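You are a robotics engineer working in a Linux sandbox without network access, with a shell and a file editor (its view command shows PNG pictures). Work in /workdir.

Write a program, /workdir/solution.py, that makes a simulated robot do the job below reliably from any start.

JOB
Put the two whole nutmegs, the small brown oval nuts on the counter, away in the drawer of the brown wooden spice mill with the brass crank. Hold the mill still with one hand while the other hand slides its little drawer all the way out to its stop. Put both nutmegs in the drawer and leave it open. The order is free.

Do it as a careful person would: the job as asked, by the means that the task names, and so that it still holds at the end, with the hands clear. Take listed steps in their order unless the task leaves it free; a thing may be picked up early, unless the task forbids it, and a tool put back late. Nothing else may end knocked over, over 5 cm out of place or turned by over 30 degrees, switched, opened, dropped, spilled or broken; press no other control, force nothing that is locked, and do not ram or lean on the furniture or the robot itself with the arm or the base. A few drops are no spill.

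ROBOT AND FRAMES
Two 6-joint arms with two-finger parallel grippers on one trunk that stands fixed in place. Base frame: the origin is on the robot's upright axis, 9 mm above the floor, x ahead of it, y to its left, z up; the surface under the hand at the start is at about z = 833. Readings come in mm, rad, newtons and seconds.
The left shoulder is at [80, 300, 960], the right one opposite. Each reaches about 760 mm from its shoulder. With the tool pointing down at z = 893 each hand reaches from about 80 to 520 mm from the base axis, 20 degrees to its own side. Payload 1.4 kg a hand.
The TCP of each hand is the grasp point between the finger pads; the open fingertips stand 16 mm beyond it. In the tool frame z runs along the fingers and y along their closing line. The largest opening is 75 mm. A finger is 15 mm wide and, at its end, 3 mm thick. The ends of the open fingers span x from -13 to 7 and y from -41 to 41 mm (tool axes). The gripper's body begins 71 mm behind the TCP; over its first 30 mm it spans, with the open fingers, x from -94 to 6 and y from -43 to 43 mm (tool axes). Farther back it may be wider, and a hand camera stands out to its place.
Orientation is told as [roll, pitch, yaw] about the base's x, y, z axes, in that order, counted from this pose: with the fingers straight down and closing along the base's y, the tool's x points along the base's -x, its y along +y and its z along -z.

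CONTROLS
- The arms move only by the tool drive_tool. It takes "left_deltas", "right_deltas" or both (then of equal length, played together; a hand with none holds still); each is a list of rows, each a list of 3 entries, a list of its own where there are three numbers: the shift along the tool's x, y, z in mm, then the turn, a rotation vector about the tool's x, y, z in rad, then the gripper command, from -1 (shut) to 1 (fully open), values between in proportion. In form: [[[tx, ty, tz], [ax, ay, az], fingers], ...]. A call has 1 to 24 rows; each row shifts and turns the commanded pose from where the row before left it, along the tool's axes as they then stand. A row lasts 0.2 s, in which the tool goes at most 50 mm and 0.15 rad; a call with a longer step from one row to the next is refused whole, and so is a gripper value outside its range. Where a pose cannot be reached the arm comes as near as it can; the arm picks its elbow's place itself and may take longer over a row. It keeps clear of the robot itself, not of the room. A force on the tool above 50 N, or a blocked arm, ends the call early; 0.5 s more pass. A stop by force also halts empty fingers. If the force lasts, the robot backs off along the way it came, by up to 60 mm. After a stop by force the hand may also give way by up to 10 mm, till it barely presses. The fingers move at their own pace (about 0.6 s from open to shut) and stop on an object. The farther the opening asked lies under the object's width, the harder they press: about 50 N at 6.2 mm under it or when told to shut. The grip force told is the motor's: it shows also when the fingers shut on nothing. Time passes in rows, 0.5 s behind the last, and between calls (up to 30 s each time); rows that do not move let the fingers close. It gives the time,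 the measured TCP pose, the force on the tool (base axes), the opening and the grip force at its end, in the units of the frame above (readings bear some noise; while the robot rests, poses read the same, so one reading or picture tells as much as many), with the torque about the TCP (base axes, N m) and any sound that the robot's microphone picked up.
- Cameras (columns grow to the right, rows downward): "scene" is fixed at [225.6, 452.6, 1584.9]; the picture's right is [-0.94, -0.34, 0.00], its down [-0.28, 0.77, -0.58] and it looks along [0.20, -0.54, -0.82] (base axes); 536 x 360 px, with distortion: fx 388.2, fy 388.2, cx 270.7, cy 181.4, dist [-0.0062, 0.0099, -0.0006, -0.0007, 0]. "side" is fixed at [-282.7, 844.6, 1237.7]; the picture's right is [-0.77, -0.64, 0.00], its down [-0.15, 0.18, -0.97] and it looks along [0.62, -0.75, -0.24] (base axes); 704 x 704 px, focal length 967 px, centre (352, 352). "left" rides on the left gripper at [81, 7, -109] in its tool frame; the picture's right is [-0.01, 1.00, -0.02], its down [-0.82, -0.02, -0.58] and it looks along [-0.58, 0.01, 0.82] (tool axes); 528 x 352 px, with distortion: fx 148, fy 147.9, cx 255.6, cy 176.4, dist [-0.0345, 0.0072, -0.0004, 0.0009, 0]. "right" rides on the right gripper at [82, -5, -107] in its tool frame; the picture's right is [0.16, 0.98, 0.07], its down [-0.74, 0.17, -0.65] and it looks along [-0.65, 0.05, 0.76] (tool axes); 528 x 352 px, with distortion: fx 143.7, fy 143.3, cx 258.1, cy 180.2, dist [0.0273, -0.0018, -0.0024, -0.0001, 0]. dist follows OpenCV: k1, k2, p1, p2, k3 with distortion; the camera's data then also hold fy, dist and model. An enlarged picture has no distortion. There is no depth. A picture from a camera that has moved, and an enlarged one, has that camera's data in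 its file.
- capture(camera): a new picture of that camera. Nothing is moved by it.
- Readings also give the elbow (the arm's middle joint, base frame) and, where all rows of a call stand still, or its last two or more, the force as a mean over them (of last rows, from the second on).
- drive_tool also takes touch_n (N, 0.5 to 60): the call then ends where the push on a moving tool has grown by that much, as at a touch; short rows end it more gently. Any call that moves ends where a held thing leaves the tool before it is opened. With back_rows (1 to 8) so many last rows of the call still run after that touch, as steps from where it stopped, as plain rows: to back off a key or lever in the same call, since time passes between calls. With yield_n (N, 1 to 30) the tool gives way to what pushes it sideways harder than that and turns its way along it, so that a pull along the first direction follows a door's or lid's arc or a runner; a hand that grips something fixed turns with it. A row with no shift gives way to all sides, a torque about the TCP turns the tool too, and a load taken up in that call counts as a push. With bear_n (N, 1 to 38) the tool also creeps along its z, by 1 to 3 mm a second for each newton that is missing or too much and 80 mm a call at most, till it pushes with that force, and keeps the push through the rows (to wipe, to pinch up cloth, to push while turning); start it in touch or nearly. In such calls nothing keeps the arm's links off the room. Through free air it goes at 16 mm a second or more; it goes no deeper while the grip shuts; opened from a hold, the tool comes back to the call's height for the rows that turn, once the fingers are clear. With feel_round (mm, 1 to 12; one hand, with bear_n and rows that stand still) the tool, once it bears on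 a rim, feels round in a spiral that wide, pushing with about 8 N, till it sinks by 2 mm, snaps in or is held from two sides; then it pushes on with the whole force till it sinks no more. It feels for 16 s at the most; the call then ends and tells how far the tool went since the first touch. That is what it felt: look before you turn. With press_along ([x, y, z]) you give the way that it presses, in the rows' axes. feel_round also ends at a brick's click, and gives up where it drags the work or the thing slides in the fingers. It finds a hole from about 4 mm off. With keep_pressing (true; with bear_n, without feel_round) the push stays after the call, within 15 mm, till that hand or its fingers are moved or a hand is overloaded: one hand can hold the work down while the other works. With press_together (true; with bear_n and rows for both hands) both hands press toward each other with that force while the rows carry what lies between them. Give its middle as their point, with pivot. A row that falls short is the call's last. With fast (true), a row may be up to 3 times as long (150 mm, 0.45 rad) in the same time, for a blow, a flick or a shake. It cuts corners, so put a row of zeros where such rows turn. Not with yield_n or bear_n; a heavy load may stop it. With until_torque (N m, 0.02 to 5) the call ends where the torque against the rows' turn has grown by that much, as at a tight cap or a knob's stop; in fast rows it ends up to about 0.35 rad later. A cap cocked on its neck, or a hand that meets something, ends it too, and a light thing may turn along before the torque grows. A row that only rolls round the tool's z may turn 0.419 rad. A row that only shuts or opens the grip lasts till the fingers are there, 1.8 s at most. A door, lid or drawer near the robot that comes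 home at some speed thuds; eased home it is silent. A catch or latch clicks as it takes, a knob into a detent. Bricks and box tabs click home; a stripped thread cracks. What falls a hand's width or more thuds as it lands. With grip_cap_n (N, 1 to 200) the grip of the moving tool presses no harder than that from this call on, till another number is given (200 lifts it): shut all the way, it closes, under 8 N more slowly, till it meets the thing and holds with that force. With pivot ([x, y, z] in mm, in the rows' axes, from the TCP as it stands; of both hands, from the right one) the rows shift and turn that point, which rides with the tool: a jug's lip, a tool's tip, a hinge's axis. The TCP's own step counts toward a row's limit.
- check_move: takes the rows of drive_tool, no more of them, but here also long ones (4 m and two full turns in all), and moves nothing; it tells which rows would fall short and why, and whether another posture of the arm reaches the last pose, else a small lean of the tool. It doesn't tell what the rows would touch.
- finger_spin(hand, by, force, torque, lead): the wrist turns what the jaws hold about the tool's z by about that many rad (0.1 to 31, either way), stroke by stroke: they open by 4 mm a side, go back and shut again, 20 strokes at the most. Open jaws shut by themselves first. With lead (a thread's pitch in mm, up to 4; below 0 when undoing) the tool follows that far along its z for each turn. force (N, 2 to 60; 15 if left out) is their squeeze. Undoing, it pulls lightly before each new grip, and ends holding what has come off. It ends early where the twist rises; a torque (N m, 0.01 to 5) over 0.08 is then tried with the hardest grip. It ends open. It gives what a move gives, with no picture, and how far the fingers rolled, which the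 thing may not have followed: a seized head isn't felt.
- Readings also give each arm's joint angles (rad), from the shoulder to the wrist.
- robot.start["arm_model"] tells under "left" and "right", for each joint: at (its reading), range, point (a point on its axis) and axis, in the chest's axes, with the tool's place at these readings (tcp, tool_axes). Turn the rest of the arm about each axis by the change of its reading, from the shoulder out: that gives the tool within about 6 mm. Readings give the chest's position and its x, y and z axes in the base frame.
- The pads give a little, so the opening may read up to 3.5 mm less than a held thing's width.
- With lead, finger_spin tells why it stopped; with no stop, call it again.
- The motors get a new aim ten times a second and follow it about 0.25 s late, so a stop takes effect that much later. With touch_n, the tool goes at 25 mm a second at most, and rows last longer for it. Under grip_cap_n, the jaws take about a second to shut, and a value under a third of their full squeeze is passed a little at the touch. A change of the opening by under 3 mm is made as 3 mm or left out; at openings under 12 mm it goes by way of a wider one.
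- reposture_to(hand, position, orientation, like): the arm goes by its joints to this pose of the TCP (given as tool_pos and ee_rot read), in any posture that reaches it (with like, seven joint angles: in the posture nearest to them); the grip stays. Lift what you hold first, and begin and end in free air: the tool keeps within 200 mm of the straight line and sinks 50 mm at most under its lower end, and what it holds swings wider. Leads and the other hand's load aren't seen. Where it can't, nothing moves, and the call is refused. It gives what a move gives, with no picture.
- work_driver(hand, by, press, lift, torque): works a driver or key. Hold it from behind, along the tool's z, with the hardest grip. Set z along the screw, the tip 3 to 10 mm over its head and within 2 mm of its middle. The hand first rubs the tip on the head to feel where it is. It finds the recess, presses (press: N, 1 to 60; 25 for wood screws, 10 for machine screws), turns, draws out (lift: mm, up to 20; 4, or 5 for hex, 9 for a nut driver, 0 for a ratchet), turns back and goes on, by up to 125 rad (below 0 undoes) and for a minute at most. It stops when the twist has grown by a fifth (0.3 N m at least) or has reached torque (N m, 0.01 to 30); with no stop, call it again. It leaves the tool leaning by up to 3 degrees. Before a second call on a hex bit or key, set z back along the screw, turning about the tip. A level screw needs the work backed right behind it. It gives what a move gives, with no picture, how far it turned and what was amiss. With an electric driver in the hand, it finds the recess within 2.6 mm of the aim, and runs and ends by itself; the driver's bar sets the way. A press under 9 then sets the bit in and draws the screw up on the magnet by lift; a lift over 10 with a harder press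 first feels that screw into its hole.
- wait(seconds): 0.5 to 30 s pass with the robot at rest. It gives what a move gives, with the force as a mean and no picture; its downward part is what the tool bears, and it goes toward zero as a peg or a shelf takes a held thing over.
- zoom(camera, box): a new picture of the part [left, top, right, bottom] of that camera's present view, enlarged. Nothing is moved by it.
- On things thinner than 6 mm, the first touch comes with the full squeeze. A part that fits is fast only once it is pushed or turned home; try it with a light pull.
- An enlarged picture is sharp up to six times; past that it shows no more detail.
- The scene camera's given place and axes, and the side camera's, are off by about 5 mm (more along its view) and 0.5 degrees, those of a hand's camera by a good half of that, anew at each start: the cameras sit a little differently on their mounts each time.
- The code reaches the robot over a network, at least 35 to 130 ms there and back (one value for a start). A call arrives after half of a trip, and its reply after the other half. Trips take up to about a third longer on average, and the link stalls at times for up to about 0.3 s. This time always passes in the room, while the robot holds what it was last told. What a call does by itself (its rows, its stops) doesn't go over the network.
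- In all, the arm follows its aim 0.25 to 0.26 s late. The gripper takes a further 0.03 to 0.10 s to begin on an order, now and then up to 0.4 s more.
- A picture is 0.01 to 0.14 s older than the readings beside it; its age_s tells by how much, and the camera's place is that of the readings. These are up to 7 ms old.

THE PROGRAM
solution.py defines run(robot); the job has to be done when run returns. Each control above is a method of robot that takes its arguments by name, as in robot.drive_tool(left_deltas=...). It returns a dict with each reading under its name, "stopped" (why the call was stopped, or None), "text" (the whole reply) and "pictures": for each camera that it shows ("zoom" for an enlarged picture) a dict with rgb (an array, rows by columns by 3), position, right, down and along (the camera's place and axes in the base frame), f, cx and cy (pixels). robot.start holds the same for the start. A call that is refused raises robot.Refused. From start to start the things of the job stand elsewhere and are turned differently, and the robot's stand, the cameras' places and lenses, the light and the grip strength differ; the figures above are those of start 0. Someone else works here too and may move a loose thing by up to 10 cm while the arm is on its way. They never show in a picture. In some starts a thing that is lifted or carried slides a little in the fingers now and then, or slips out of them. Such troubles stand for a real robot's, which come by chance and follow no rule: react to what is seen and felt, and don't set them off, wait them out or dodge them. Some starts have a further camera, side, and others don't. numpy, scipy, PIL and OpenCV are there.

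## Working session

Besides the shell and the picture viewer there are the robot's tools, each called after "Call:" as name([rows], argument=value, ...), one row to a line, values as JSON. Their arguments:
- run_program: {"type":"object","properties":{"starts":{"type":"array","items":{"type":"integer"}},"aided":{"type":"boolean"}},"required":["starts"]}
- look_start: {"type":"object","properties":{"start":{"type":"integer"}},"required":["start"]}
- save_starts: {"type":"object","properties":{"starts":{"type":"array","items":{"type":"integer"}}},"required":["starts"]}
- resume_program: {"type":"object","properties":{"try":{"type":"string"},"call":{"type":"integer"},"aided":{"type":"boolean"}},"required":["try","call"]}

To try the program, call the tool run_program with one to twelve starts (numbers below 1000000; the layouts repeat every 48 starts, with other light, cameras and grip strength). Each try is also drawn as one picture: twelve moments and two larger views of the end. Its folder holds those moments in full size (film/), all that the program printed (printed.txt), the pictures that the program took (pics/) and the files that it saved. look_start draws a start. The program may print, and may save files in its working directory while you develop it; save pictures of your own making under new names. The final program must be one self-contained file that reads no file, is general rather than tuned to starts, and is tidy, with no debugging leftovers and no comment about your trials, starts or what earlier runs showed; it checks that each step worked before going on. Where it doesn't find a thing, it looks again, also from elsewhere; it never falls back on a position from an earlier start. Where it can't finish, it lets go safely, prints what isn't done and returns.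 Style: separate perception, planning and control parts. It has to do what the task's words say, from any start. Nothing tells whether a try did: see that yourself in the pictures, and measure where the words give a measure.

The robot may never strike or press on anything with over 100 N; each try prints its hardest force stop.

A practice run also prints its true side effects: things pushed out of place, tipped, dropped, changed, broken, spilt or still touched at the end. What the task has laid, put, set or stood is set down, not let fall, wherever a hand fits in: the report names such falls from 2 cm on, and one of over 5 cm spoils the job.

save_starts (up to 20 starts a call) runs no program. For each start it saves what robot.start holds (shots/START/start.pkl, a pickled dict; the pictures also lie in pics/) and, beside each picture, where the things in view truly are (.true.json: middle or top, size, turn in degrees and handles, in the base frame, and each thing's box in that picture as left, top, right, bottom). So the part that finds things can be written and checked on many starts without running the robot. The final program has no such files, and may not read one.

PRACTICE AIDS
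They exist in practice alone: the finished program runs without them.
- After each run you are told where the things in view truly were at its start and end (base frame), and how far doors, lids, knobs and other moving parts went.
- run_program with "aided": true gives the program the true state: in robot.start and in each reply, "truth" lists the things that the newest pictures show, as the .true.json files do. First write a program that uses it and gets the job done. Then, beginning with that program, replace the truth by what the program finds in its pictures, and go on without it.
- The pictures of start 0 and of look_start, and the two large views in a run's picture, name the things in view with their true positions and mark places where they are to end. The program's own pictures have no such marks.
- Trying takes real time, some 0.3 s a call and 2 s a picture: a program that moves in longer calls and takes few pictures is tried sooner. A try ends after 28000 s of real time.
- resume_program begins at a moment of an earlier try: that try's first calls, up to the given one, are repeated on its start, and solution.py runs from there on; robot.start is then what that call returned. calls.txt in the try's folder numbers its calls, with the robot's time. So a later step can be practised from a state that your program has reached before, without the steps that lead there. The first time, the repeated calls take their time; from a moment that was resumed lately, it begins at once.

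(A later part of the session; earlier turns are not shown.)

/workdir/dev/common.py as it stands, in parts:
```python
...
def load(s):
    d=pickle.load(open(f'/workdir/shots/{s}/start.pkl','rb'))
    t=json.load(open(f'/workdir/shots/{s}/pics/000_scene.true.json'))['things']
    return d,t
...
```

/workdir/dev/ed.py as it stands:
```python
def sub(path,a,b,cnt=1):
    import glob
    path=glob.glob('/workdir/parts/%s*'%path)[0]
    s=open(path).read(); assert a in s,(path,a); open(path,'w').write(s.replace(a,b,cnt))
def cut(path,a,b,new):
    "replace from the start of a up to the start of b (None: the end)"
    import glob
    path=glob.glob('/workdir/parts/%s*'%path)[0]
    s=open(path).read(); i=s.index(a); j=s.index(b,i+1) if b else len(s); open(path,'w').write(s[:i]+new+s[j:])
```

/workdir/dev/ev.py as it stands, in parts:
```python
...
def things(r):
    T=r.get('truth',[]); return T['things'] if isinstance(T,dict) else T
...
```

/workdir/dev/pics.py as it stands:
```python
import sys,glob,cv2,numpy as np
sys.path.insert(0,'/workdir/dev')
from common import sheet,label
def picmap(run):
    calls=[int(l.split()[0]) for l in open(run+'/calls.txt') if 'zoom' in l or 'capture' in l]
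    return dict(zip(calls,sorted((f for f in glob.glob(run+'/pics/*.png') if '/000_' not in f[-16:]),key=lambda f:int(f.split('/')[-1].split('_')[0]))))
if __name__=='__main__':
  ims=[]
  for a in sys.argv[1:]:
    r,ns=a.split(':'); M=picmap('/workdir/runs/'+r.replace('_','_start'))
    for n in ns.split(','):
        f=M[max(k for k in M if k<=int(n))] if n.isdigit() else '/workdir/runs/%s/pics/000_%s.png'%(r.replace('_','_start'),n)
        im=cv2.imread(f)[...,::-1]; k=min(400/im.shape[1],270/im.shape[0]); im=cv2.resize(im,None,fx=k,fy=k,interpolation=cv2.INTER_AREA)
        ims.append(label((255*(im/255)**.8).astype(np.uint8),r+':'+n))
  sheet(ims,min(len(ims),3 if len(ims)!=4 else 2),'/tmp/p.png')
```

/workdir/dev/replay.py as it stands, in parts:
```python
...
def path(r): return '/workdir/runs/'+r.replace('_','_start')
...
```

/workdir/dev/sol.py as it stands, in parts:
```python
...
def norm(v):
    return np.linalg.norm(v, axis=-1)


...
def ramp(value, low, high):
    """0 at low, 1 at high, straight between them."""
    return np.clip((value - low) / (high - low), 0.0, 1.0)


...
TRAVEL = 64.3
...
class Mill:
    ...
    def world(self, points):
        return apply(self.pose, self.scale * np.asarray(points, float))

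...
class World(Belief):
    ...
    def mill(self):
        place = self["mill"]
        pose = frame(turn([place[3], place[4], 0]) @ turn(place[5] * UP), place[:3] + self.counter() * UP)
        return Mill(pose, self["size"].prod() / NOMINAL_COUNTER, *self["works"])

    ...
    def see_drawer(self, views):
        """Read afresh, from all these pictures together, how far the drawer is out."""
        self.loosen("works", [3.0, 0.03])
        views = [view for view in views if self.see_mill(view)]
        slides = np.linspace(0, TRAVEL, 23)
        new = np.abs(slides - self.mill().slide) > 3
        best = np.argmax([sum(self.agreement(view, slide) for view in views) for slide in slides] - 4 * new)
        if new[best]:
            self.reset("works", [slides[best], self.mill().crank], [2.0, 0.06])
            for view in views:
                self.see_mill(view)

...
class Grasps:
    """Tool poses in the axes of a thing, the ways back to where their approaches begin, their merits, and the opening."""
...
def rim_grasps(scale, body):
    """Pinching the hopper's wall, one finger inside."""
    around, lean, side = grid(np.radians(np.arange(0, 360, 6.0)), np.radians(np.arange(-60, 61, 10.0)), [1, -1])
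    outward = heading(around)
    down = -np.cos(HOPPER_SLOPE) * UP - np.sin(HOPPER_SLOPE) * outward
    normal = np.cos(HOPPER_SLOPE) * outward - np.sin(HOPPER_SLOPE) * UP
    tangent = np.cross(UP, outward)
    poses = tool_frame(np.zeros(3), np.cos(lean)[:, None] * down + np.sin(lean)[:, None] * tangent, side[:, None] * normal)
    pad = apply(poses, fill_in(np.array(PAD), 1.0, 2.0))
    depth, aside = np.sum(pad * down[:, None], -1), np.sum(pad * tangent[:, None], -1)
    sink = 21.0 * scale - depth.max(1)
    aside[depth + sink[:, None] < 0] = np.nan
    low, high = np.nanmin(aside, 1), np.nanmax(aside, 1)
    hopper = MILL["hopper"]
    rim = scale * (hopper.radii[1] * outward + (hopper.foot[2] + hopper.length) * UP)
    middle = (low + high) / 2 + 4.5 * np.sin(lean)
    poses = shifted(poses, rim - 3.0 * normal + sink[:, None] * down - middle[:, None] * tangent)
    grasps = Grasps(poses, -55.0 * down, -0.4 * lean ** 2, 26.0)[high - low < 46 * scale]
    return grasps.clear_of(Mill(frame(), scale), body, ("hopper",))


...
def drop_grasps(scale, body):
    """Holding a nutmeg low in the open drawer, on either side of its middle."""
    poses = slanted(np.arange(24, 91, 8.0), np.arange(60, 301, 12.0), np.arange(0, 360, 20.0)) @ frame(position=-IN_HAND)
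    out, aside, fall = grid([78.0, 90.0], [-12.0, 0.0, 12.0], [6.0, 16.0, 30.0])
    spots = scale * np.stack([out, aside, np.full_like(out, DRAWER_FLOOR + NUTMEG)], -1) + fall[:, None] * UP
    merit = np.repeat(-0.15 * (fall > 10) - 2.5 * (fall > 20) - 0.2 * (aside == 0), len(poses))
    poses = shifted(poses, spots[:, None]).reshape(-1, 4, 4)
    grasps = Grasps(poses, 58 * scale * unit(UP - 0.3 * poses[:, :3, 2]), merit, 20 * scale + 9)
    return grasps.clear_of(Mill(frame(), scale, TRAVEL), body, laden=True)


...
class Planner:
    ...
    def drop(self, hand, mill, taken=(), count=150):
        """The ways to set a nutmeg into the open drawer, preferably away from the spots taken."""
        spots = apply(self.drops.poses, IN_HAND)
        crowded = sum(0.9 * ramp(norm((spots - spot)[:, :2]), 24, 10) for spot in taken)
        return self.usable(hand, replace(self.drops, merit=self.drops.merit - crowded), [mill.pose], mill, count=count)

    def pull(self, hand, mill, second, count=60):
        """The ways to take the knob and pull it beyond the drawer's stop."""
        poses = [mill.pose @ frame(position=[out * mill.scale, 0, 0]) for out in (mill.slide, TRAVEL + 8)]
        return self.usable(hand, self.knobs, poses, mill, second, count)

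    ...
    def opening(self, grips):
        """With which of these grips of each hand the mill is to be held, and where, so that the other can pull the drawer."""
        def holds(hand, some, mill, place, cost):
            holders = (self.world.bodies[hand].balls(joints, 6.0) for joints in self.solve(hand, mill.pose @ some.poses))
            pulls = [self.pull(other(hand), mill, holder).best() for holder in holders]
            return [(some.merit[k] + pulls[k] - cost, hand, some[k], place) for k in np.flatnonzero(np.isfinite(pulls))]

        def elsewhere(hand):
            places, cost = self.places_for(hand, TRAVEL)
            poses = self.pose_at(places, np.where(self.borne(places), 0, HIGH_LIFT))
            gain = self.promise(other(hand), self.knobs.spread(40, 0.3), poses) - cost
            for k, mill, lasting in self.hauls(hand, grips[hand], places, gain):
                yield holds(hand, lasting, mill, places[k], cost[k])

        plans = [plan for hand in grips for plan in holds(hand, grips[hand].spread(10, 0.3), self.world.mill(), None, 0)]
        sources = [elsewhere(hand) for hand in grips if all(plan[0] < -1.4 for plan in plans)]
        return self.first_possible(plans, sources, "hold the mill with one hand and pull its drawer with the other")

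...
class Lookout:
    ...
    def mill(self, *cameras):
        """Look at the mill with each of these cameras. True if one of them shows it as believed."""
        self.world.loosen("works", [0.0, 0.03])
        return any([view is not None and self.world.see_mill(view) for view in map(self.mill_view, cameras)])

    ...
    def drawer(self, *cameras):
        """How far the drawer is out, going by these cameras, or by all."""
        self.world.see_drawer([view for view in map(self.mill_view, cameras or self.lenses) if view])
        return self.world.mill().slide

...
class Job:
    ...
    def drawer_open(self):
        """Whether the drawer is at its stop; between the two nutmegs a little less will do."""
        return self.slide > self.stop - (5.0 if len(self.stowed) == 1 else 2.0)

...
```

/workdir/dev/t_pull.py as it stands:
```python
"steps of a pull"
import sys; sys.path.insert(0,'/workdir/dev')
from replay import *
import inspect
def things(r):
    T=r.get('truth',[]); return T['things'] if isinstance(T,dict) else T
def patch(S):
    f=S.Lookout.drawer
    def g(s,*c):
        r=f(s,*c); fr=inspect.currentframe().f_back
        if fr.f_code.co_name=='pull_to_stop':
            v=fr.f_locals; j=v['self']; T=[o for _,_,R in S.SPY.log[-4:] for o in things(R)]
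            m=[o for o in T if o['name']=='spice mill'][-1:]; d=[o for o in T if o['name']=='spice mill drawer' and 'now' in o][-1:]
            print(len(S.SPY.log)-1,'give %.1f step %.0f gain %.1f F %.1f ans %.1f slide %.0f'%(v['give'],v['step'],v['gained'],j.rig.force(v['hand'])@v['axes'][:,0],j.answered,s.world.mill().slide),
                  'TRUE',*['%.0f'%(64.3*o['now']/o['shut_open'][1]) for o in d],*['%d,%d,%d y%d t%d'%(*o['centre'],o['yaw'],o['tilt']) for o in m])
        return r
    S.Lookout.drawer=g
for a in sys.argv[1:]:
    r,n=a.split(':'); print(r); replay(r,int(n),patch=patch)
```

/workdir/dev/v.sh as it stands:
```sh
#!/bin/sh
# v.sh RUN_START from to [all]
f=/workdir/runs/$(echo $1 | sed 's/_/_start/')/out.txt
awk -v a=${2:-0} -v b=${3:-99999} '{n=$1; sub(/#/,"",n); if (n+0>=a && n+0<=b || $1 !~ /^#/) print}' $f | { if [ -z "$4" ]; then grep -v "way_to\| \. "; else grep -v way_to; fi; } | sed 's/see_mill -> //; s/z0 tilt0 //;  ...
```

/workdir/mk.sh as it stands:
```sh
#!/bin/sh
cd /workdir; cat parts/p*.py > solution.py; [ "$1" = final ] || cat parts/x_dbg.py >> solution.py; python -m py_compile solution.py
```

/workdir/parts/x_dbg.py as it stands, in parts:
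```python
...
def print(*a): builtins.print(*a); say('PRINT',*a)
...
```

```bash
cd /workdir && cat > /tmp/e.py <<'E'
import sys; sys.path.insert(0,'/workdir/dev')
from ed import *
sub('p4','new = np.abs(slides - self.mill().slide) > 3','new = np.abs(slides - np.clip(self.mill().slide, 0, TRAVEL)) > 3')
sub('p9a','return self.world.mill().slide','return min(self.world.mill().slide, TRAVEL + 0.5)')
E
python /tmp/e.py; ./mk.sh; python dev/t_pull.py 017_124:125 > /tmp/c1 & python dev/t_pull.py 017_136:165; wait; cat /tmp/c1; dev/v.sh 017_136 72 100
```

```text
017_136
87 give 3.3 step 12 gain 3.0 F 3.1 ans 3.0 slide 18 TRUE 0 339,370,1105 y-43 t1
90 give 3.3 step 17 gain 2.8 F 9.4 ans 8.5 slide 21 TRUE 0 341,361,1103 y-44 t2
93 give 3.2 step 17 gain 8.2 F 14.7 ans 14.3 slide 25 TRUE 3 345,361,1105 y-43 t5
96 give 3.0 step 27 gain 24.0 F 14.8 ans 14.3 slide 20 TRUE 20 345,359,1106 y-40 t7
99 give 2.9 step 28 gain 21.9 F 15.6 ans 15.9 slide 39 TRUE 33 344,359,1108 y-37 t10
102 give 2.9 step 26 gain 21.9 F 15.7 ans 15.9 slide 49 TRUE 47 344,356,1107 y-36 t13
105 give 3.0 step 15 gain 11.4 F 14.4 ans 14.4 slide 58 TRUE 53 343,353,1106 y-35 t16
108 give 3.1 step 6 gain 4.8 F 12.1 ans 12.2 slide 56 TRUE 53 343,352,1107 y-34 t18
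110 give 3.5 step 8 gain 4.7 F 11.0 ans 12.2 slide 60 TRUE 53 343,348,1106 y-34 t21
113 give 3.6 step 5 gain 2.7 F 10.5 ans 10.6 slide 61 TRUE 53 343,345,1105 y-34 t22
115 give 3.6 step 5 gain 0.2 F 11.1 ans 10.6 slide 62 TRUE 53 344,342,1104 y-34 t22
117 give 3.7 step 5 gain 2.3 F 11.0 ans 10.6 slide 63 TRUE 53 344,339,1104 y-34 t23
119 give 3.7 step 5 gain 0.8 F 11.6 ans 10.6 slide 63 TRUE 53 344,338,1103 y-34 t24
121 give 3.8 step 5 gain 1.0 F 11.5 ans 10.6 slide 63 TRUE 53 344,337,1103 y-34 t24
124 give 3.8 step 5 gain 0.7 F 12.6 ans 12.6 slide 63 TRUE 54 344,337,1103 y-34 t24
126 give 3.8 step 5 gain 3.5 F 12.3 ans 12.6 slide 64 TRUE 56 344,337,1104 y-33 t25
128 give 3.9 step 5 gain 1.3 F 12.7 ans 12.6 slide 64 TRUE 57 344,337,1104 y-34 t25
130 give 3.9 step 5 gain 3.8 F 12.9 ans 12.6 slide 64 TRUE 60 344,337,1104 y-34 t25
132 give 3.9 step 5 gain 3.1 F 13.7 ans 12.6 slide 65 TRUE 63 344,337,1104 y-34 t25
135 give 3.9 step 5 gain 1.4 F 13.8 ans 13.9 slide 65 TRUE 64 344,337,1104 y-34 t25
137 give 4.0 step 5 gain 0.0 F 14.7 ans 13.9 slide 65 TRUE 64 344,336,1104 y-34 t24
140 give 3.9 step 5 gain 0.3 F 15.9 ans 15.9 slide 64 TRUE 64 344,336,1104 y-34 t24
143 give 3.9 step 5 gain -0.2 F 17.7 ans 17.6 slide 64 TRUE 64 344,336,1104 y-34 t24
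146 give 3.9 step 5 gain 0.3 F 18.8 ans 18.8 slide 64 TRUE 64 345,336,1104 y-34 t24
017_124
79 give 8.4 step 28 gain 9.0 F 4.0 ans 4.0 slide 4 TRUE 0 425,314,1101 y41 t1
82 give 8.3 step 28 gain 7.0 F 7.4 ans 7.5 slide 9 TRUE 0 422,315,1098 y39 t3
86 give 8.2 step 28 gain 12.0 F 9.8 ans 9.9 slide 14 TRUE 4 420,317,1095 y36 t5
88 give 7.6 step 28 gain 17.1 F 9.7 ans 9.9 slide 17 TRUE 15 421,315,1095 y34 t6
91 give 7.7 step 28 gain 28.7 F 10.7 ans 11.4 slide 43 TRUE 37 421,318,1094 y34 t8
93 give 7.9 step 23 gain 24.6 F 10.5 ans 11.4 slide 64 TRUE 58 420,319,1093 y35 t8
96 give 7.9 step 9 gain 7.3 F 10.7 ans 11.4 slide 63 TRUE 64 420,319,1093 y35 t9
99 give 7.9 step 10 gain 2.0 F 11.4 ans 11.4 slide 64 TRUE 64 420,317,1094 y35 t9
102 give 7.9 step 9 gain 1.7 F 12.2 ans 11.4 slide 64 TRUE 64 421,316,1094 y35 t10
106 give 7.9 step 9 gain 1.6 F 13.1 ans 13.0 slide 64 TRUE 64 422,315,1095 y35 t10
109 give 7.9 step 9 gain 1.4 F 13.9 ans 13.0 slide 64 TRUE 64 422,314,1095 y34 t10
 #73 right 152/0.96 z47 tilt1 [5.3 -0.6 2.8] yaw1 (foot 1024 tilt 1) 
 #74 2.9 mm 0.4 
 #75 right 119/0.95 z47 tilt1 [5.6 -0.8 2.9] yaw1 (foot 1024 tilt 1) 
 #79 1.8 mm 0.2 
 #80 right 108/0.92 z47 tilt1 [5.6 -0.6 2.9] yaw1 (foot 1024 tilt 1) 
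 #83 1.8 mm 0.2 
 #86 answer_pull -> 3.0 
 #87 right 97/0.91 z46 tilt1 slide 2.6 @339,370,-43 [5 1.1 4.7] (foot 1021 tilt 1) 
 #87 right 101/0.87 z46 tilt1 slide 18.4 [4.9 0.9 4.7] (foot 1021 tilt 1) 
 #87 see_drawer -> True 18.4 
 #89 answer_pull -> 8.5 
 #90 right 107/0.94 z44 tilt1 slide 21.3 @341,361,-44 [5.1 2.5 5.1] (foot 1018 tilt 2) 
 #90 see_drawer -> True 21.3 
 #92 answer_pull -> 14.3 
 #93 right 96/0.80 z47 tilt1 slide 25.1 @345,361,-43 [5.8 6.3 6.1] yaw1 (foot 1014 tilt 5) drawer 4/75 
 #93 see_drawer -> True 25.1 
 #94 answer_pull -> 14.3 
 #95 right 86/0.83 z50 tilt3 slide 43.0 @345,359,-40 [8.4 7.4 7.4] yaw2 (foot 1013 tilt 7) drawer 23/75 
 #95 see_drawer -> False 43.0 
 #96 scene 178/0.89 z45 tilt7 slide 38.1 [5.8 0.8 1.8] (foot 1013 tilt 7) drawer 23/75 
 #96 scene 206/0.95 z45 tilt7 slide 20.0 [5.7 0.8 1.7] (foot 1013 tilt 7) drawer 23/75 
 #96 see_drawer -> True 20.0 
 #98 answer_pull -> 15.9 
 #99 right 81/0.75 z47 tilt7 slide 39.2 @344,359,-37 [5.9 3.3 2] yaw-1 (foot 1010 tilt 10) drawer 39/75 
 #99 see_drawer -> True 39.2 
 #100 answer_pull -> 15.9 
```

```bash
cd /workdir && for d in runs/016_* runs/017_*; do echo $(basename $d) $(grep -m1 -o "AIR" $d/out.txt) $(grep "answer_pull ->" $d/out.txt | awk '{print $4}' | head -9 | tr '\n' ' '); done; grep -h -A3 "opening ->" runs/017_start136/out.txt runs/017_start124/out.txt; python dev/pics.py 017_136:96,162,163,164 017_121:182,183,184,185
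```

```text
016_start103 4.1 5.4 2.1 7.4 11.3 11.3 14.6 11.5 14.5
016_start104 0.0 0.0 0.0 1.9 1.9 4.0 2.1 0.3 0.0
016_start110 AIR 0.0 1.8 3.4 3.4 3.4 5.3 7.3 9.5 11.7
016_start113 0.0 0.0 0.0 1.2 1.2 1.2 1.2 0.0 0.0
016_start114 2.5 2.5 2.5 4.2 6.0 9.6 14.2 17.2 20.0
016_start115 AIR 3.8 3.8 3.8 3.8 8.7 13.2 17.4 20.3 20.3
016_start116 AIR 1.5 1.5 1.5 1.5 2.8 4.1 2.1 0.2 0.0
016_start117 0.0 0.0 0.0 2.1 2.1 3.7 3.7 5.7 3.0
016_start118 0.0 1.8 1.8 1.8 1.8 3.3 4.9 2.7 0.2
016_start119 2.7 2.7 2.7 2.7 2.7 4.2 4.2 2.8 0.4
016_start98 1.9 1.9 1.9 3.1 3.1 3.1 5.6 3.1 0.4
016_start99 0.0 0.0 0.0 0.0 3.6 3.6 3.6 6.8 8.0
017_start121 0.0 0.0 0.0 0.0 0.0 0.0 0.0 1.4 2.8
017_start122 0.0 2.1 2.1 2.1 2.1 2.1 3.9 3.9 6.0
017_start123 1.4 2.9 2.9 2.9 6.8 2.4 0.0 0.0 0.0
017_start124 AIR 4.0 7.5 9.9 9.9 11.4 11.4 11.4 11.4 11.4
017_start125 0.0 0.0 0.0 0.0 0.0 0.0 0.0 0.0 0.0
017_start126 0.0 0.0 0.0 0.0 0.0 0.0 0.0 0.0 0.0
017_start127 0.0 0.0 0.0 0.0 0.0 0.0 0.0 0.0 0.0
017_start128 0.0 0.0 0.0 0.0 0.0 0.0 0.0 0.0 0.0
017_start130 0.0 0.0 0.0 0.0 0.0 0.0 0.0 0.0 0.0
017_start134 0.0 0.0 0.0 0.0 0.0 0.0 0.0 0.0 0.0
017_start136 AIR 3.0 8.5 14.3 14.3 15.9 15.9 14.4 12.2 12.2
017_start141 0.0 1.4 2.7 2.7 2.7 5.2 8.3 4.8 0.9
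 #33 opening -> l m-0.4 n2 d356 t15 AIR 
 #33 take_mill 
  #33 approach left merit -0.4 z[ 0.9  0.1 -0.4] y[0.1 0.9 0.5]
   #33 way_to -> left 2 
--
 #35 opening -> l m-0.2 n2 d177 t-59 AIR 
 #35 take_mill 
  #35 approach left merit -0.2 z[ 0.7  0.3 -0.7] y[0.1 0.9 0.5]
   #35 way_to -> left 8 
```

View /tmp/p.png

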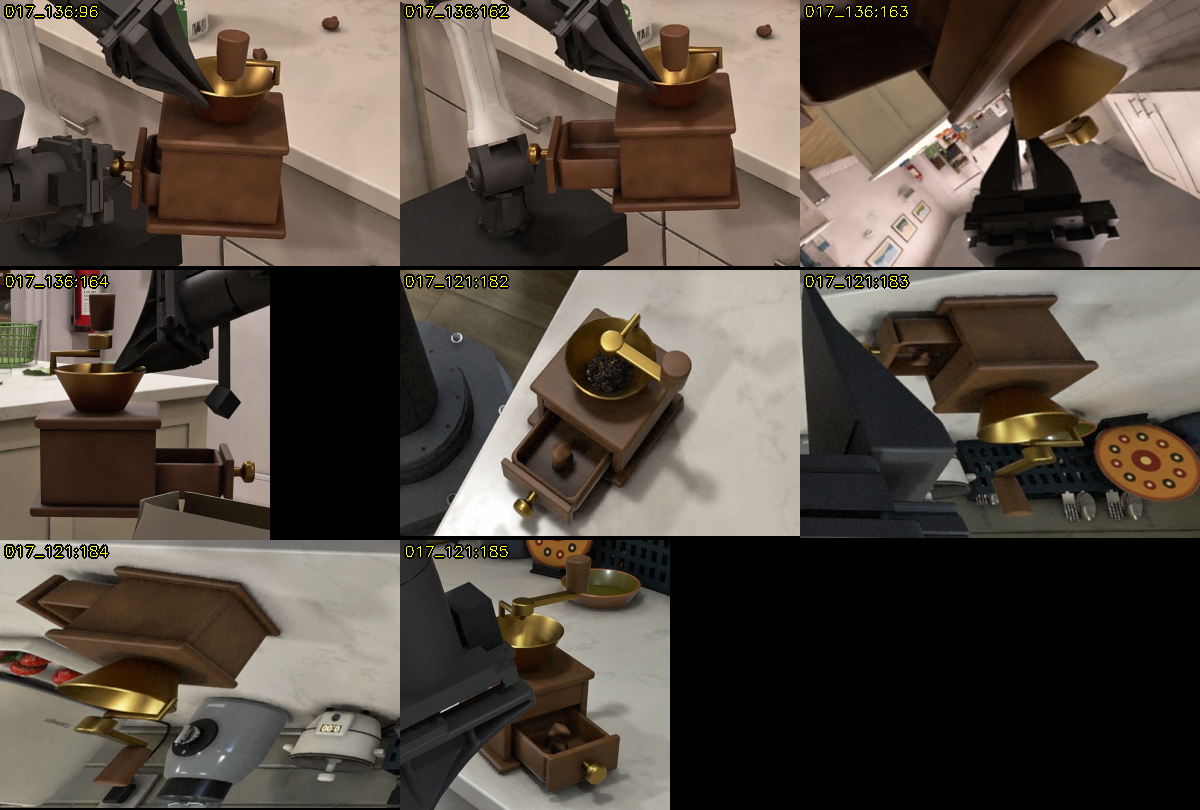

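```bash
cd /workdir && cat > dev/t_spots.py <<'E'
"true release spots and resting places of nutmegs in the drawer"
import sys,glob,pickle,re,numpy as np
from ev import things
for a in sys.argv[1:]:
  for d in sorted(glob.glob('/workdir/runs/%s_*'%a)):
    log=pickle.load(open(d+'/log.pkl','rb')); L=open(d+'/out.txt').read(); out=[]
    def local(i):
        m=[o for _,_,R in log[:i+1] for o in things(R) if o['name']=='spice mill'][-1]; s=m['size'][2]/142.2; a=np.radians(m['yaw']-90)
        R=np.array([[np.cos(a),np.sin(a),0],[-np.sin(a),np.cos(a),0],[0,0,1]])
        N=[R@(np.array(o['centre'])-m['centre'])/s+[0,0,71.1-25.3] for o in things(log[i][2]) if o['name']=='nutmeg']
        return ' '.join('%d,%d,%d'%tuple(n.round()) for n in N if abs(n[1])<45 and 0<n[0]<130)
    for m in re.finditer(r'#(\d+) put_nutmeg_in -> spot (.*)',L):
        j=int(m[1]); i=max(i for i in range(j) if log[i][0]=='drive_tool' and (log[i][1].get('left_deltas') or log[i][1]['right_deltas'])[0][2]<-.9)
        ap=re.findall(r'approach (.)\w+ merit (\S+) z\[(.*?)\]',L[:m.start()])[-1]
        out.append('%s m%s slope%d est %s true [%s] -> [%s]'%(ap[0],ap[1],np.degrees(np.arcsin(-float(ap[2].split()[-1]))),','.join('%d'%float(x) for x in m[2].strip('[] ').split()),local(i),local(j)))
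    print(d[-3:],' | '.join(out))
E
python dev/t_spots.py 017
```

```text
Traceback (most recent call last):
  File "/workdir/dev/t_spots.py", line 15, in <module>
    out.append('%s m%s slope%d est %s true [%s] -> [%s]'%(ap[0],ap[1],np.degrees(np.arcsin(-float(ap[2].split()[-1]))),','.join('%d'%float(x) for x in m[2].strip('[] ').split()),local(i),local(j)))
                                                                                                                       ~~~~~~~~^^^^^^^^^^^^^^^^^^^^^^^^^^^^^^^^^^^^^^^^^^^^^^^^^^
  File "/workdir/dev/t_spots.py", line 15, in <genexpr>
    out.append('%s m%s slope%d est %s true [%s] -> [%s]'%(ap[0],ap[1],np.degrees(np.arcsin(-float(ap[2].split()[-1]))),','.join('%d'%float(x) for x in m[2].strip('[] ').split()),local(i),local(j)))
                                                                                                                                     ~~~~~^^^
ValueError: could not convert string to float: '17.3]'
```

```bash
cd /workdir && sed -i "s/spot (\.\*)'/spot (.*?\\\\])'/" dev/t_spots.py && python dev/t_spots.py 016 017
```

```text
103 l m-0.4 slope36 est 78,0,15 true [74,-1,15] -> [71,1,0] | l m-1.3 slope36 est 76,1,19 true [67,4,0 74,2,18] -> [66,4,0 92,-22,0]
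104 l m-1.0 slope44 est 77,12,16 true [77,11,12] -> [82,1,0] | l m-1.1 slope30 est 78,-11,17 true [81,-12,16 81,0,0] -> [80,-21,0 80,2,0]
110 
113 r m-2.2 slope53 est 78,0,14 true [79,-4,10] -> [67,-6,0] | l m-3.1 slope23 est 89,12,27 true [85,9,29 67,-6,0] -> [84,-7,0 63,-7,0]
114 l m-0.8 slope36 est 78,12,14 true [76,12,15] -> [77,12,0] | l m-1.0 slope44 est 78,-11,14 true [77,-8,13 77,12,0] -> [77,-6,0 77,13,0]
115 r m-0.9 slope36 est 78,-11,14 true [74,-11,16] -> [74,-22,-1]
116 l m-2.4 slope53 est 76,12,14 true [78,13,13] -> [72,23,1] | l m-3.3 slope44 est 90,0,27 true [90,2,24 72,23,1] -> [95,6,0 72,23,1]
117 r m-1.8 slope53 est 79,1,14 true [80,2,12] -> [60,22,0] | r m-2.6 slope53 est 79,13,17 true [81,16,12 60,22,0] -> [81,22,0 60,22,0]
118 l m-0.6 slope36 est 79,0,15 true [78,1,13] -> [77,0,0] | l m-1.5 slope36 est 74,-2,19 true [72,-1,0 74,-3,18] -> [72,-1,0 93,-14,0]
119 l m-2.0 slope36 est 78,-12,26 true [76,-12,26] -> [60,-15,0] | l m-2.3 slope23 est 77,11,28 true [60,-15,0 77,10,29] -> [60,-15,0 58,11,2]
t98 l m-0.9 slope44 est 78,13,13 true [79,13,10] -> [79,10,2] | l m-0.9 slope44 est 78,-11,15 true [78,-17,14 79,10,2] -> [67,-18,2 79,10,2]
t99 l m-0.8 slope36 est 78,12,14 true [80,11,14] -> [76,16,1] | l m-1.0 slope44 est 78,-12,15 true [77,-10,15 76,16,1] -> [75,-14,1 76,16,1]
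121 r m-0.3 slope44 est 78,0,17 true [79,-1,15] -> [79,-1,1] | r m-1.2 slope44 est 78,0,20 true [76,0,19 78,1,1] -> [77,0,19 78,1,1]
122 l m-3.5 slope23 est 90,12,28 true [91,12,27] -> [48,10,-1] | l m-3.7 slope23 est 91,-12,29 true [92,-14,26 48,10,-1] -> [75,-8,-1 48,10,-1]
123 l m-0.3 slope44 est 78,-1,13 true [72,-1,13] -> [67,-1,1] | l m-1.0 slope53 est 90,10,13 true [67,-1,1 91,10,12] -> [67,-1,1 96,24,0]
124 l m-1.6 slope53 est 78,12,14 true [79,14,12] -> [81,13,1] | l m-2.5 slope53 est 78,12,19 true [82,13,1 75,10,19] -> [82,9,0 47,24,2]
125 
126 l m-0.9 slope64 est 77,-10,15 true [79,-12,14] -> [79,-9,1] | l m-1.1 slope64 est 76,12,15 true [79,-9,1 76,13,13] -> [78,-10,1 74,10,1]
127 r m-3.0 slope23 est 90,12,31 true [86,18,31] -> [91,17,0] | r m-3.2 slope23 est 77,-12,31 true [72,-2,34 91,17,0] -> [68,-4,0 91,17,0]
128 l m-1.8 slope30 est 78,-10,11 true [77,-9,12] -> [84,-18,-1] | l m-2.7 slope30 est 79,-13,19 true [84,-22,-1 81,-15,18] -> [84,-22,-1 67,3,-1]
130 l m-1.0 slope30 est 77,-11,14 true [72,-12,18] -> [85,-4,0] | l m-1.1 slope44 est 78,13,15 true [85,-5,0 78,15,12] -> [85,-5,0 64,12,-1]
134 r m-2.8 slope36 est 78,-11,25 true [77,-10,25] -> [60,-13,0] | r m-3.4 slope44 est 90,11,27 true [60,-13,0 89,12,27] -> [60,-14,0 58,7,0]
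136 l m-0.3 slope44 est 77,0,14 true [76,1,15] -> [73,1,1] | l m-1.0 slope53 est 91,-12,14 true [95,-12,14 73,1,1] -> [95,-12,1 73,1,1]
141 r m-0.8 slope36 est 78,-12,15 true [76,-15,8] -> [76,-13,1] | l m-2.7 slope30 est 79,1,18 true [76,2,14 75,-13,1] -> [72,18,0 75,-14,1]
```

```bash
cd /workdir && cat > /tmp/e.py <<'E'
import sys; sys.path.insert(0,'/workdir/dev')
from ed import *
sub('p6','[6.0, 16.0, 30.0]','[14.0, 20.0, 30.0]')
sub('p6','-0.15 * (fall > 10) - 2.5 * (fall > 20) - 0.2 * (aside == 0)','-0.4 * (fall > 15) - 2.0 * (fall > 25) - 0.5 * (aside == 0)')
sub('p7','0.9 * ramp(norm((spots - spot)[:, :2]), 24, 10)','3.5 * ramp(norm((spots - spot)[:, :2]), 24, 4) ** 2')
sub('p6','''    grasps = Grasps(poses, -55.0 * down, -0.4 * lean ** 2, 26.0)[high - low < 46 * scale]''','''    merit = -0.4 * lean ** 2 - 0.2 * (1 + outward[:, 0])
    grasps = Grasps(poses, -55.0 * down, merit, 26.0)[high - low < 46 * scale]''')
sub('p6',"""Pinching the hopper's wall, one finger inside.""","""Pinching the hopper's wall, one finger inside; at the back, the mill's weight works against the pull.""")
sub('p7','plan[0] < -1.4','plan[0] < -1.6')
sub('p9b','else 2.0)','else 1.8)')
E
python /tmp/e.py; ./mk.sh; cat dev/t_pk.py; python dev/ev.py 016_115; python dev/t_pk.py 016_115:320
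```

```text
from replay import *
r,n=sys.argv[1].split(':')
job=state(r,int(n))
from lib import *
P,w=job.planner,job.world
a=w.bodies['left'].arm; print(a.low,a.high,a.lengths,a.base,a.centre,a.offset)
print('mill',place_of(w.mill().pose),w.mill().scale,w.counter(),'inward',P.room.inward,'nuts',P.nutmegs)
for nut in P.nutmegs:
  for h in HANDS:
    place=frame(position=nut); sl=P.reach(h,P.picks,place); g=P.picks[sl>.02]
    print(h,'dist',norm((nut-w.bodies[h].arm.base)[:2]),'reachable',len(g),'depth',P.room.depth(nut))
    if len(g):
        tools=np.array([place@g.before(s) for s in (0,1)])
        c=P.arm_clearances(h,P.solve(h,tools),g.width,w.mill(),None).min(1)
        print('   ok by constraint',(c>0).sum(1),'all',(c>0).all(0).sum(),'best',c[:,c.min(0).argmax()],'pick',len(P.pick(h,nut)),P.pick(h,nut).best(),'free',P.free_picks([nut]))
016_115 L19: survey5 take29 LIFT38 down62 pull71(mill@71 21mm -1°, drawer 66) BACK162(mill@164 54mm +5°, drawer -4) pull182(drawer 10) LIFT225 down246 rel256 pick262 set276(fall 19) pick291(LID@294 5mm -1°, HONEY JAR@294 5mm -1°) BACK296 survey309 BACK321 survey330 BACK342 survey352 BACK364 survey374 BACK386 survey396 BACK408 survey418 BACK430 survey439 | #161 Setback: the right arm stopped (stopped in row 8 (left hand): the held thing left the tool; the commanded pose is now the measured one). #295 Setback: what the right hand reaches for is no longer where it was. #320 Setback: no hand can take a nutmeg to the drawer. #341 Setback: no hand can take a nutmeg to the drawer. #363 Setback: no hand can take a nutmeg to the drawer. #385 Setback: no hand can take a nutmeg to the drawer. #407 Setback: no hand can take a nutmeg to the drawer. #429 Setback: no hand can take a nutmeg to the drawer. #450 Not done: only 1 of the nutmegs went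 in. #450 Not done: the result was not checked. #450 END t 497.8 cpu 113
Setback: the right arm stopped (stopped in row 8 (left hand): the held thing left the tool; the commanded pose is now the measured one).
Setback: what the right hand reaches for is no longer where it was.
Setback: no hand can take a nutmeg to the drawer.
[-3.02 -1.54  0.   -1.3  -1.54 -2.06] [2.58 2.06 2.81 1.78 1.54 2.06] [264.04 252.21  74.02] [ 60.  299.8 960. ] [ -44.04    0.07 -166.27] 20.00014759978713
mill [ 651.56 -357.62    2.26] 1.1317952384467214 962.4812304643477 inward [1.   0.05 0.  ] nuts [array([706.13,  10.39, 973.01])]
left dist 707.9829778865412 reachable 13 depth 247.01703638212723
   ok by constraint [ 0 13 13] all 0 best [-18.85 183.95   9.96] pick 0 -inf free []
right dist 716.8975109494572 reachable 7 depth 247.01703638212723
   ok by constraint [0 7 3] all 0 best [-23.    41.85  -5.37] pick 0 -inf free []
```

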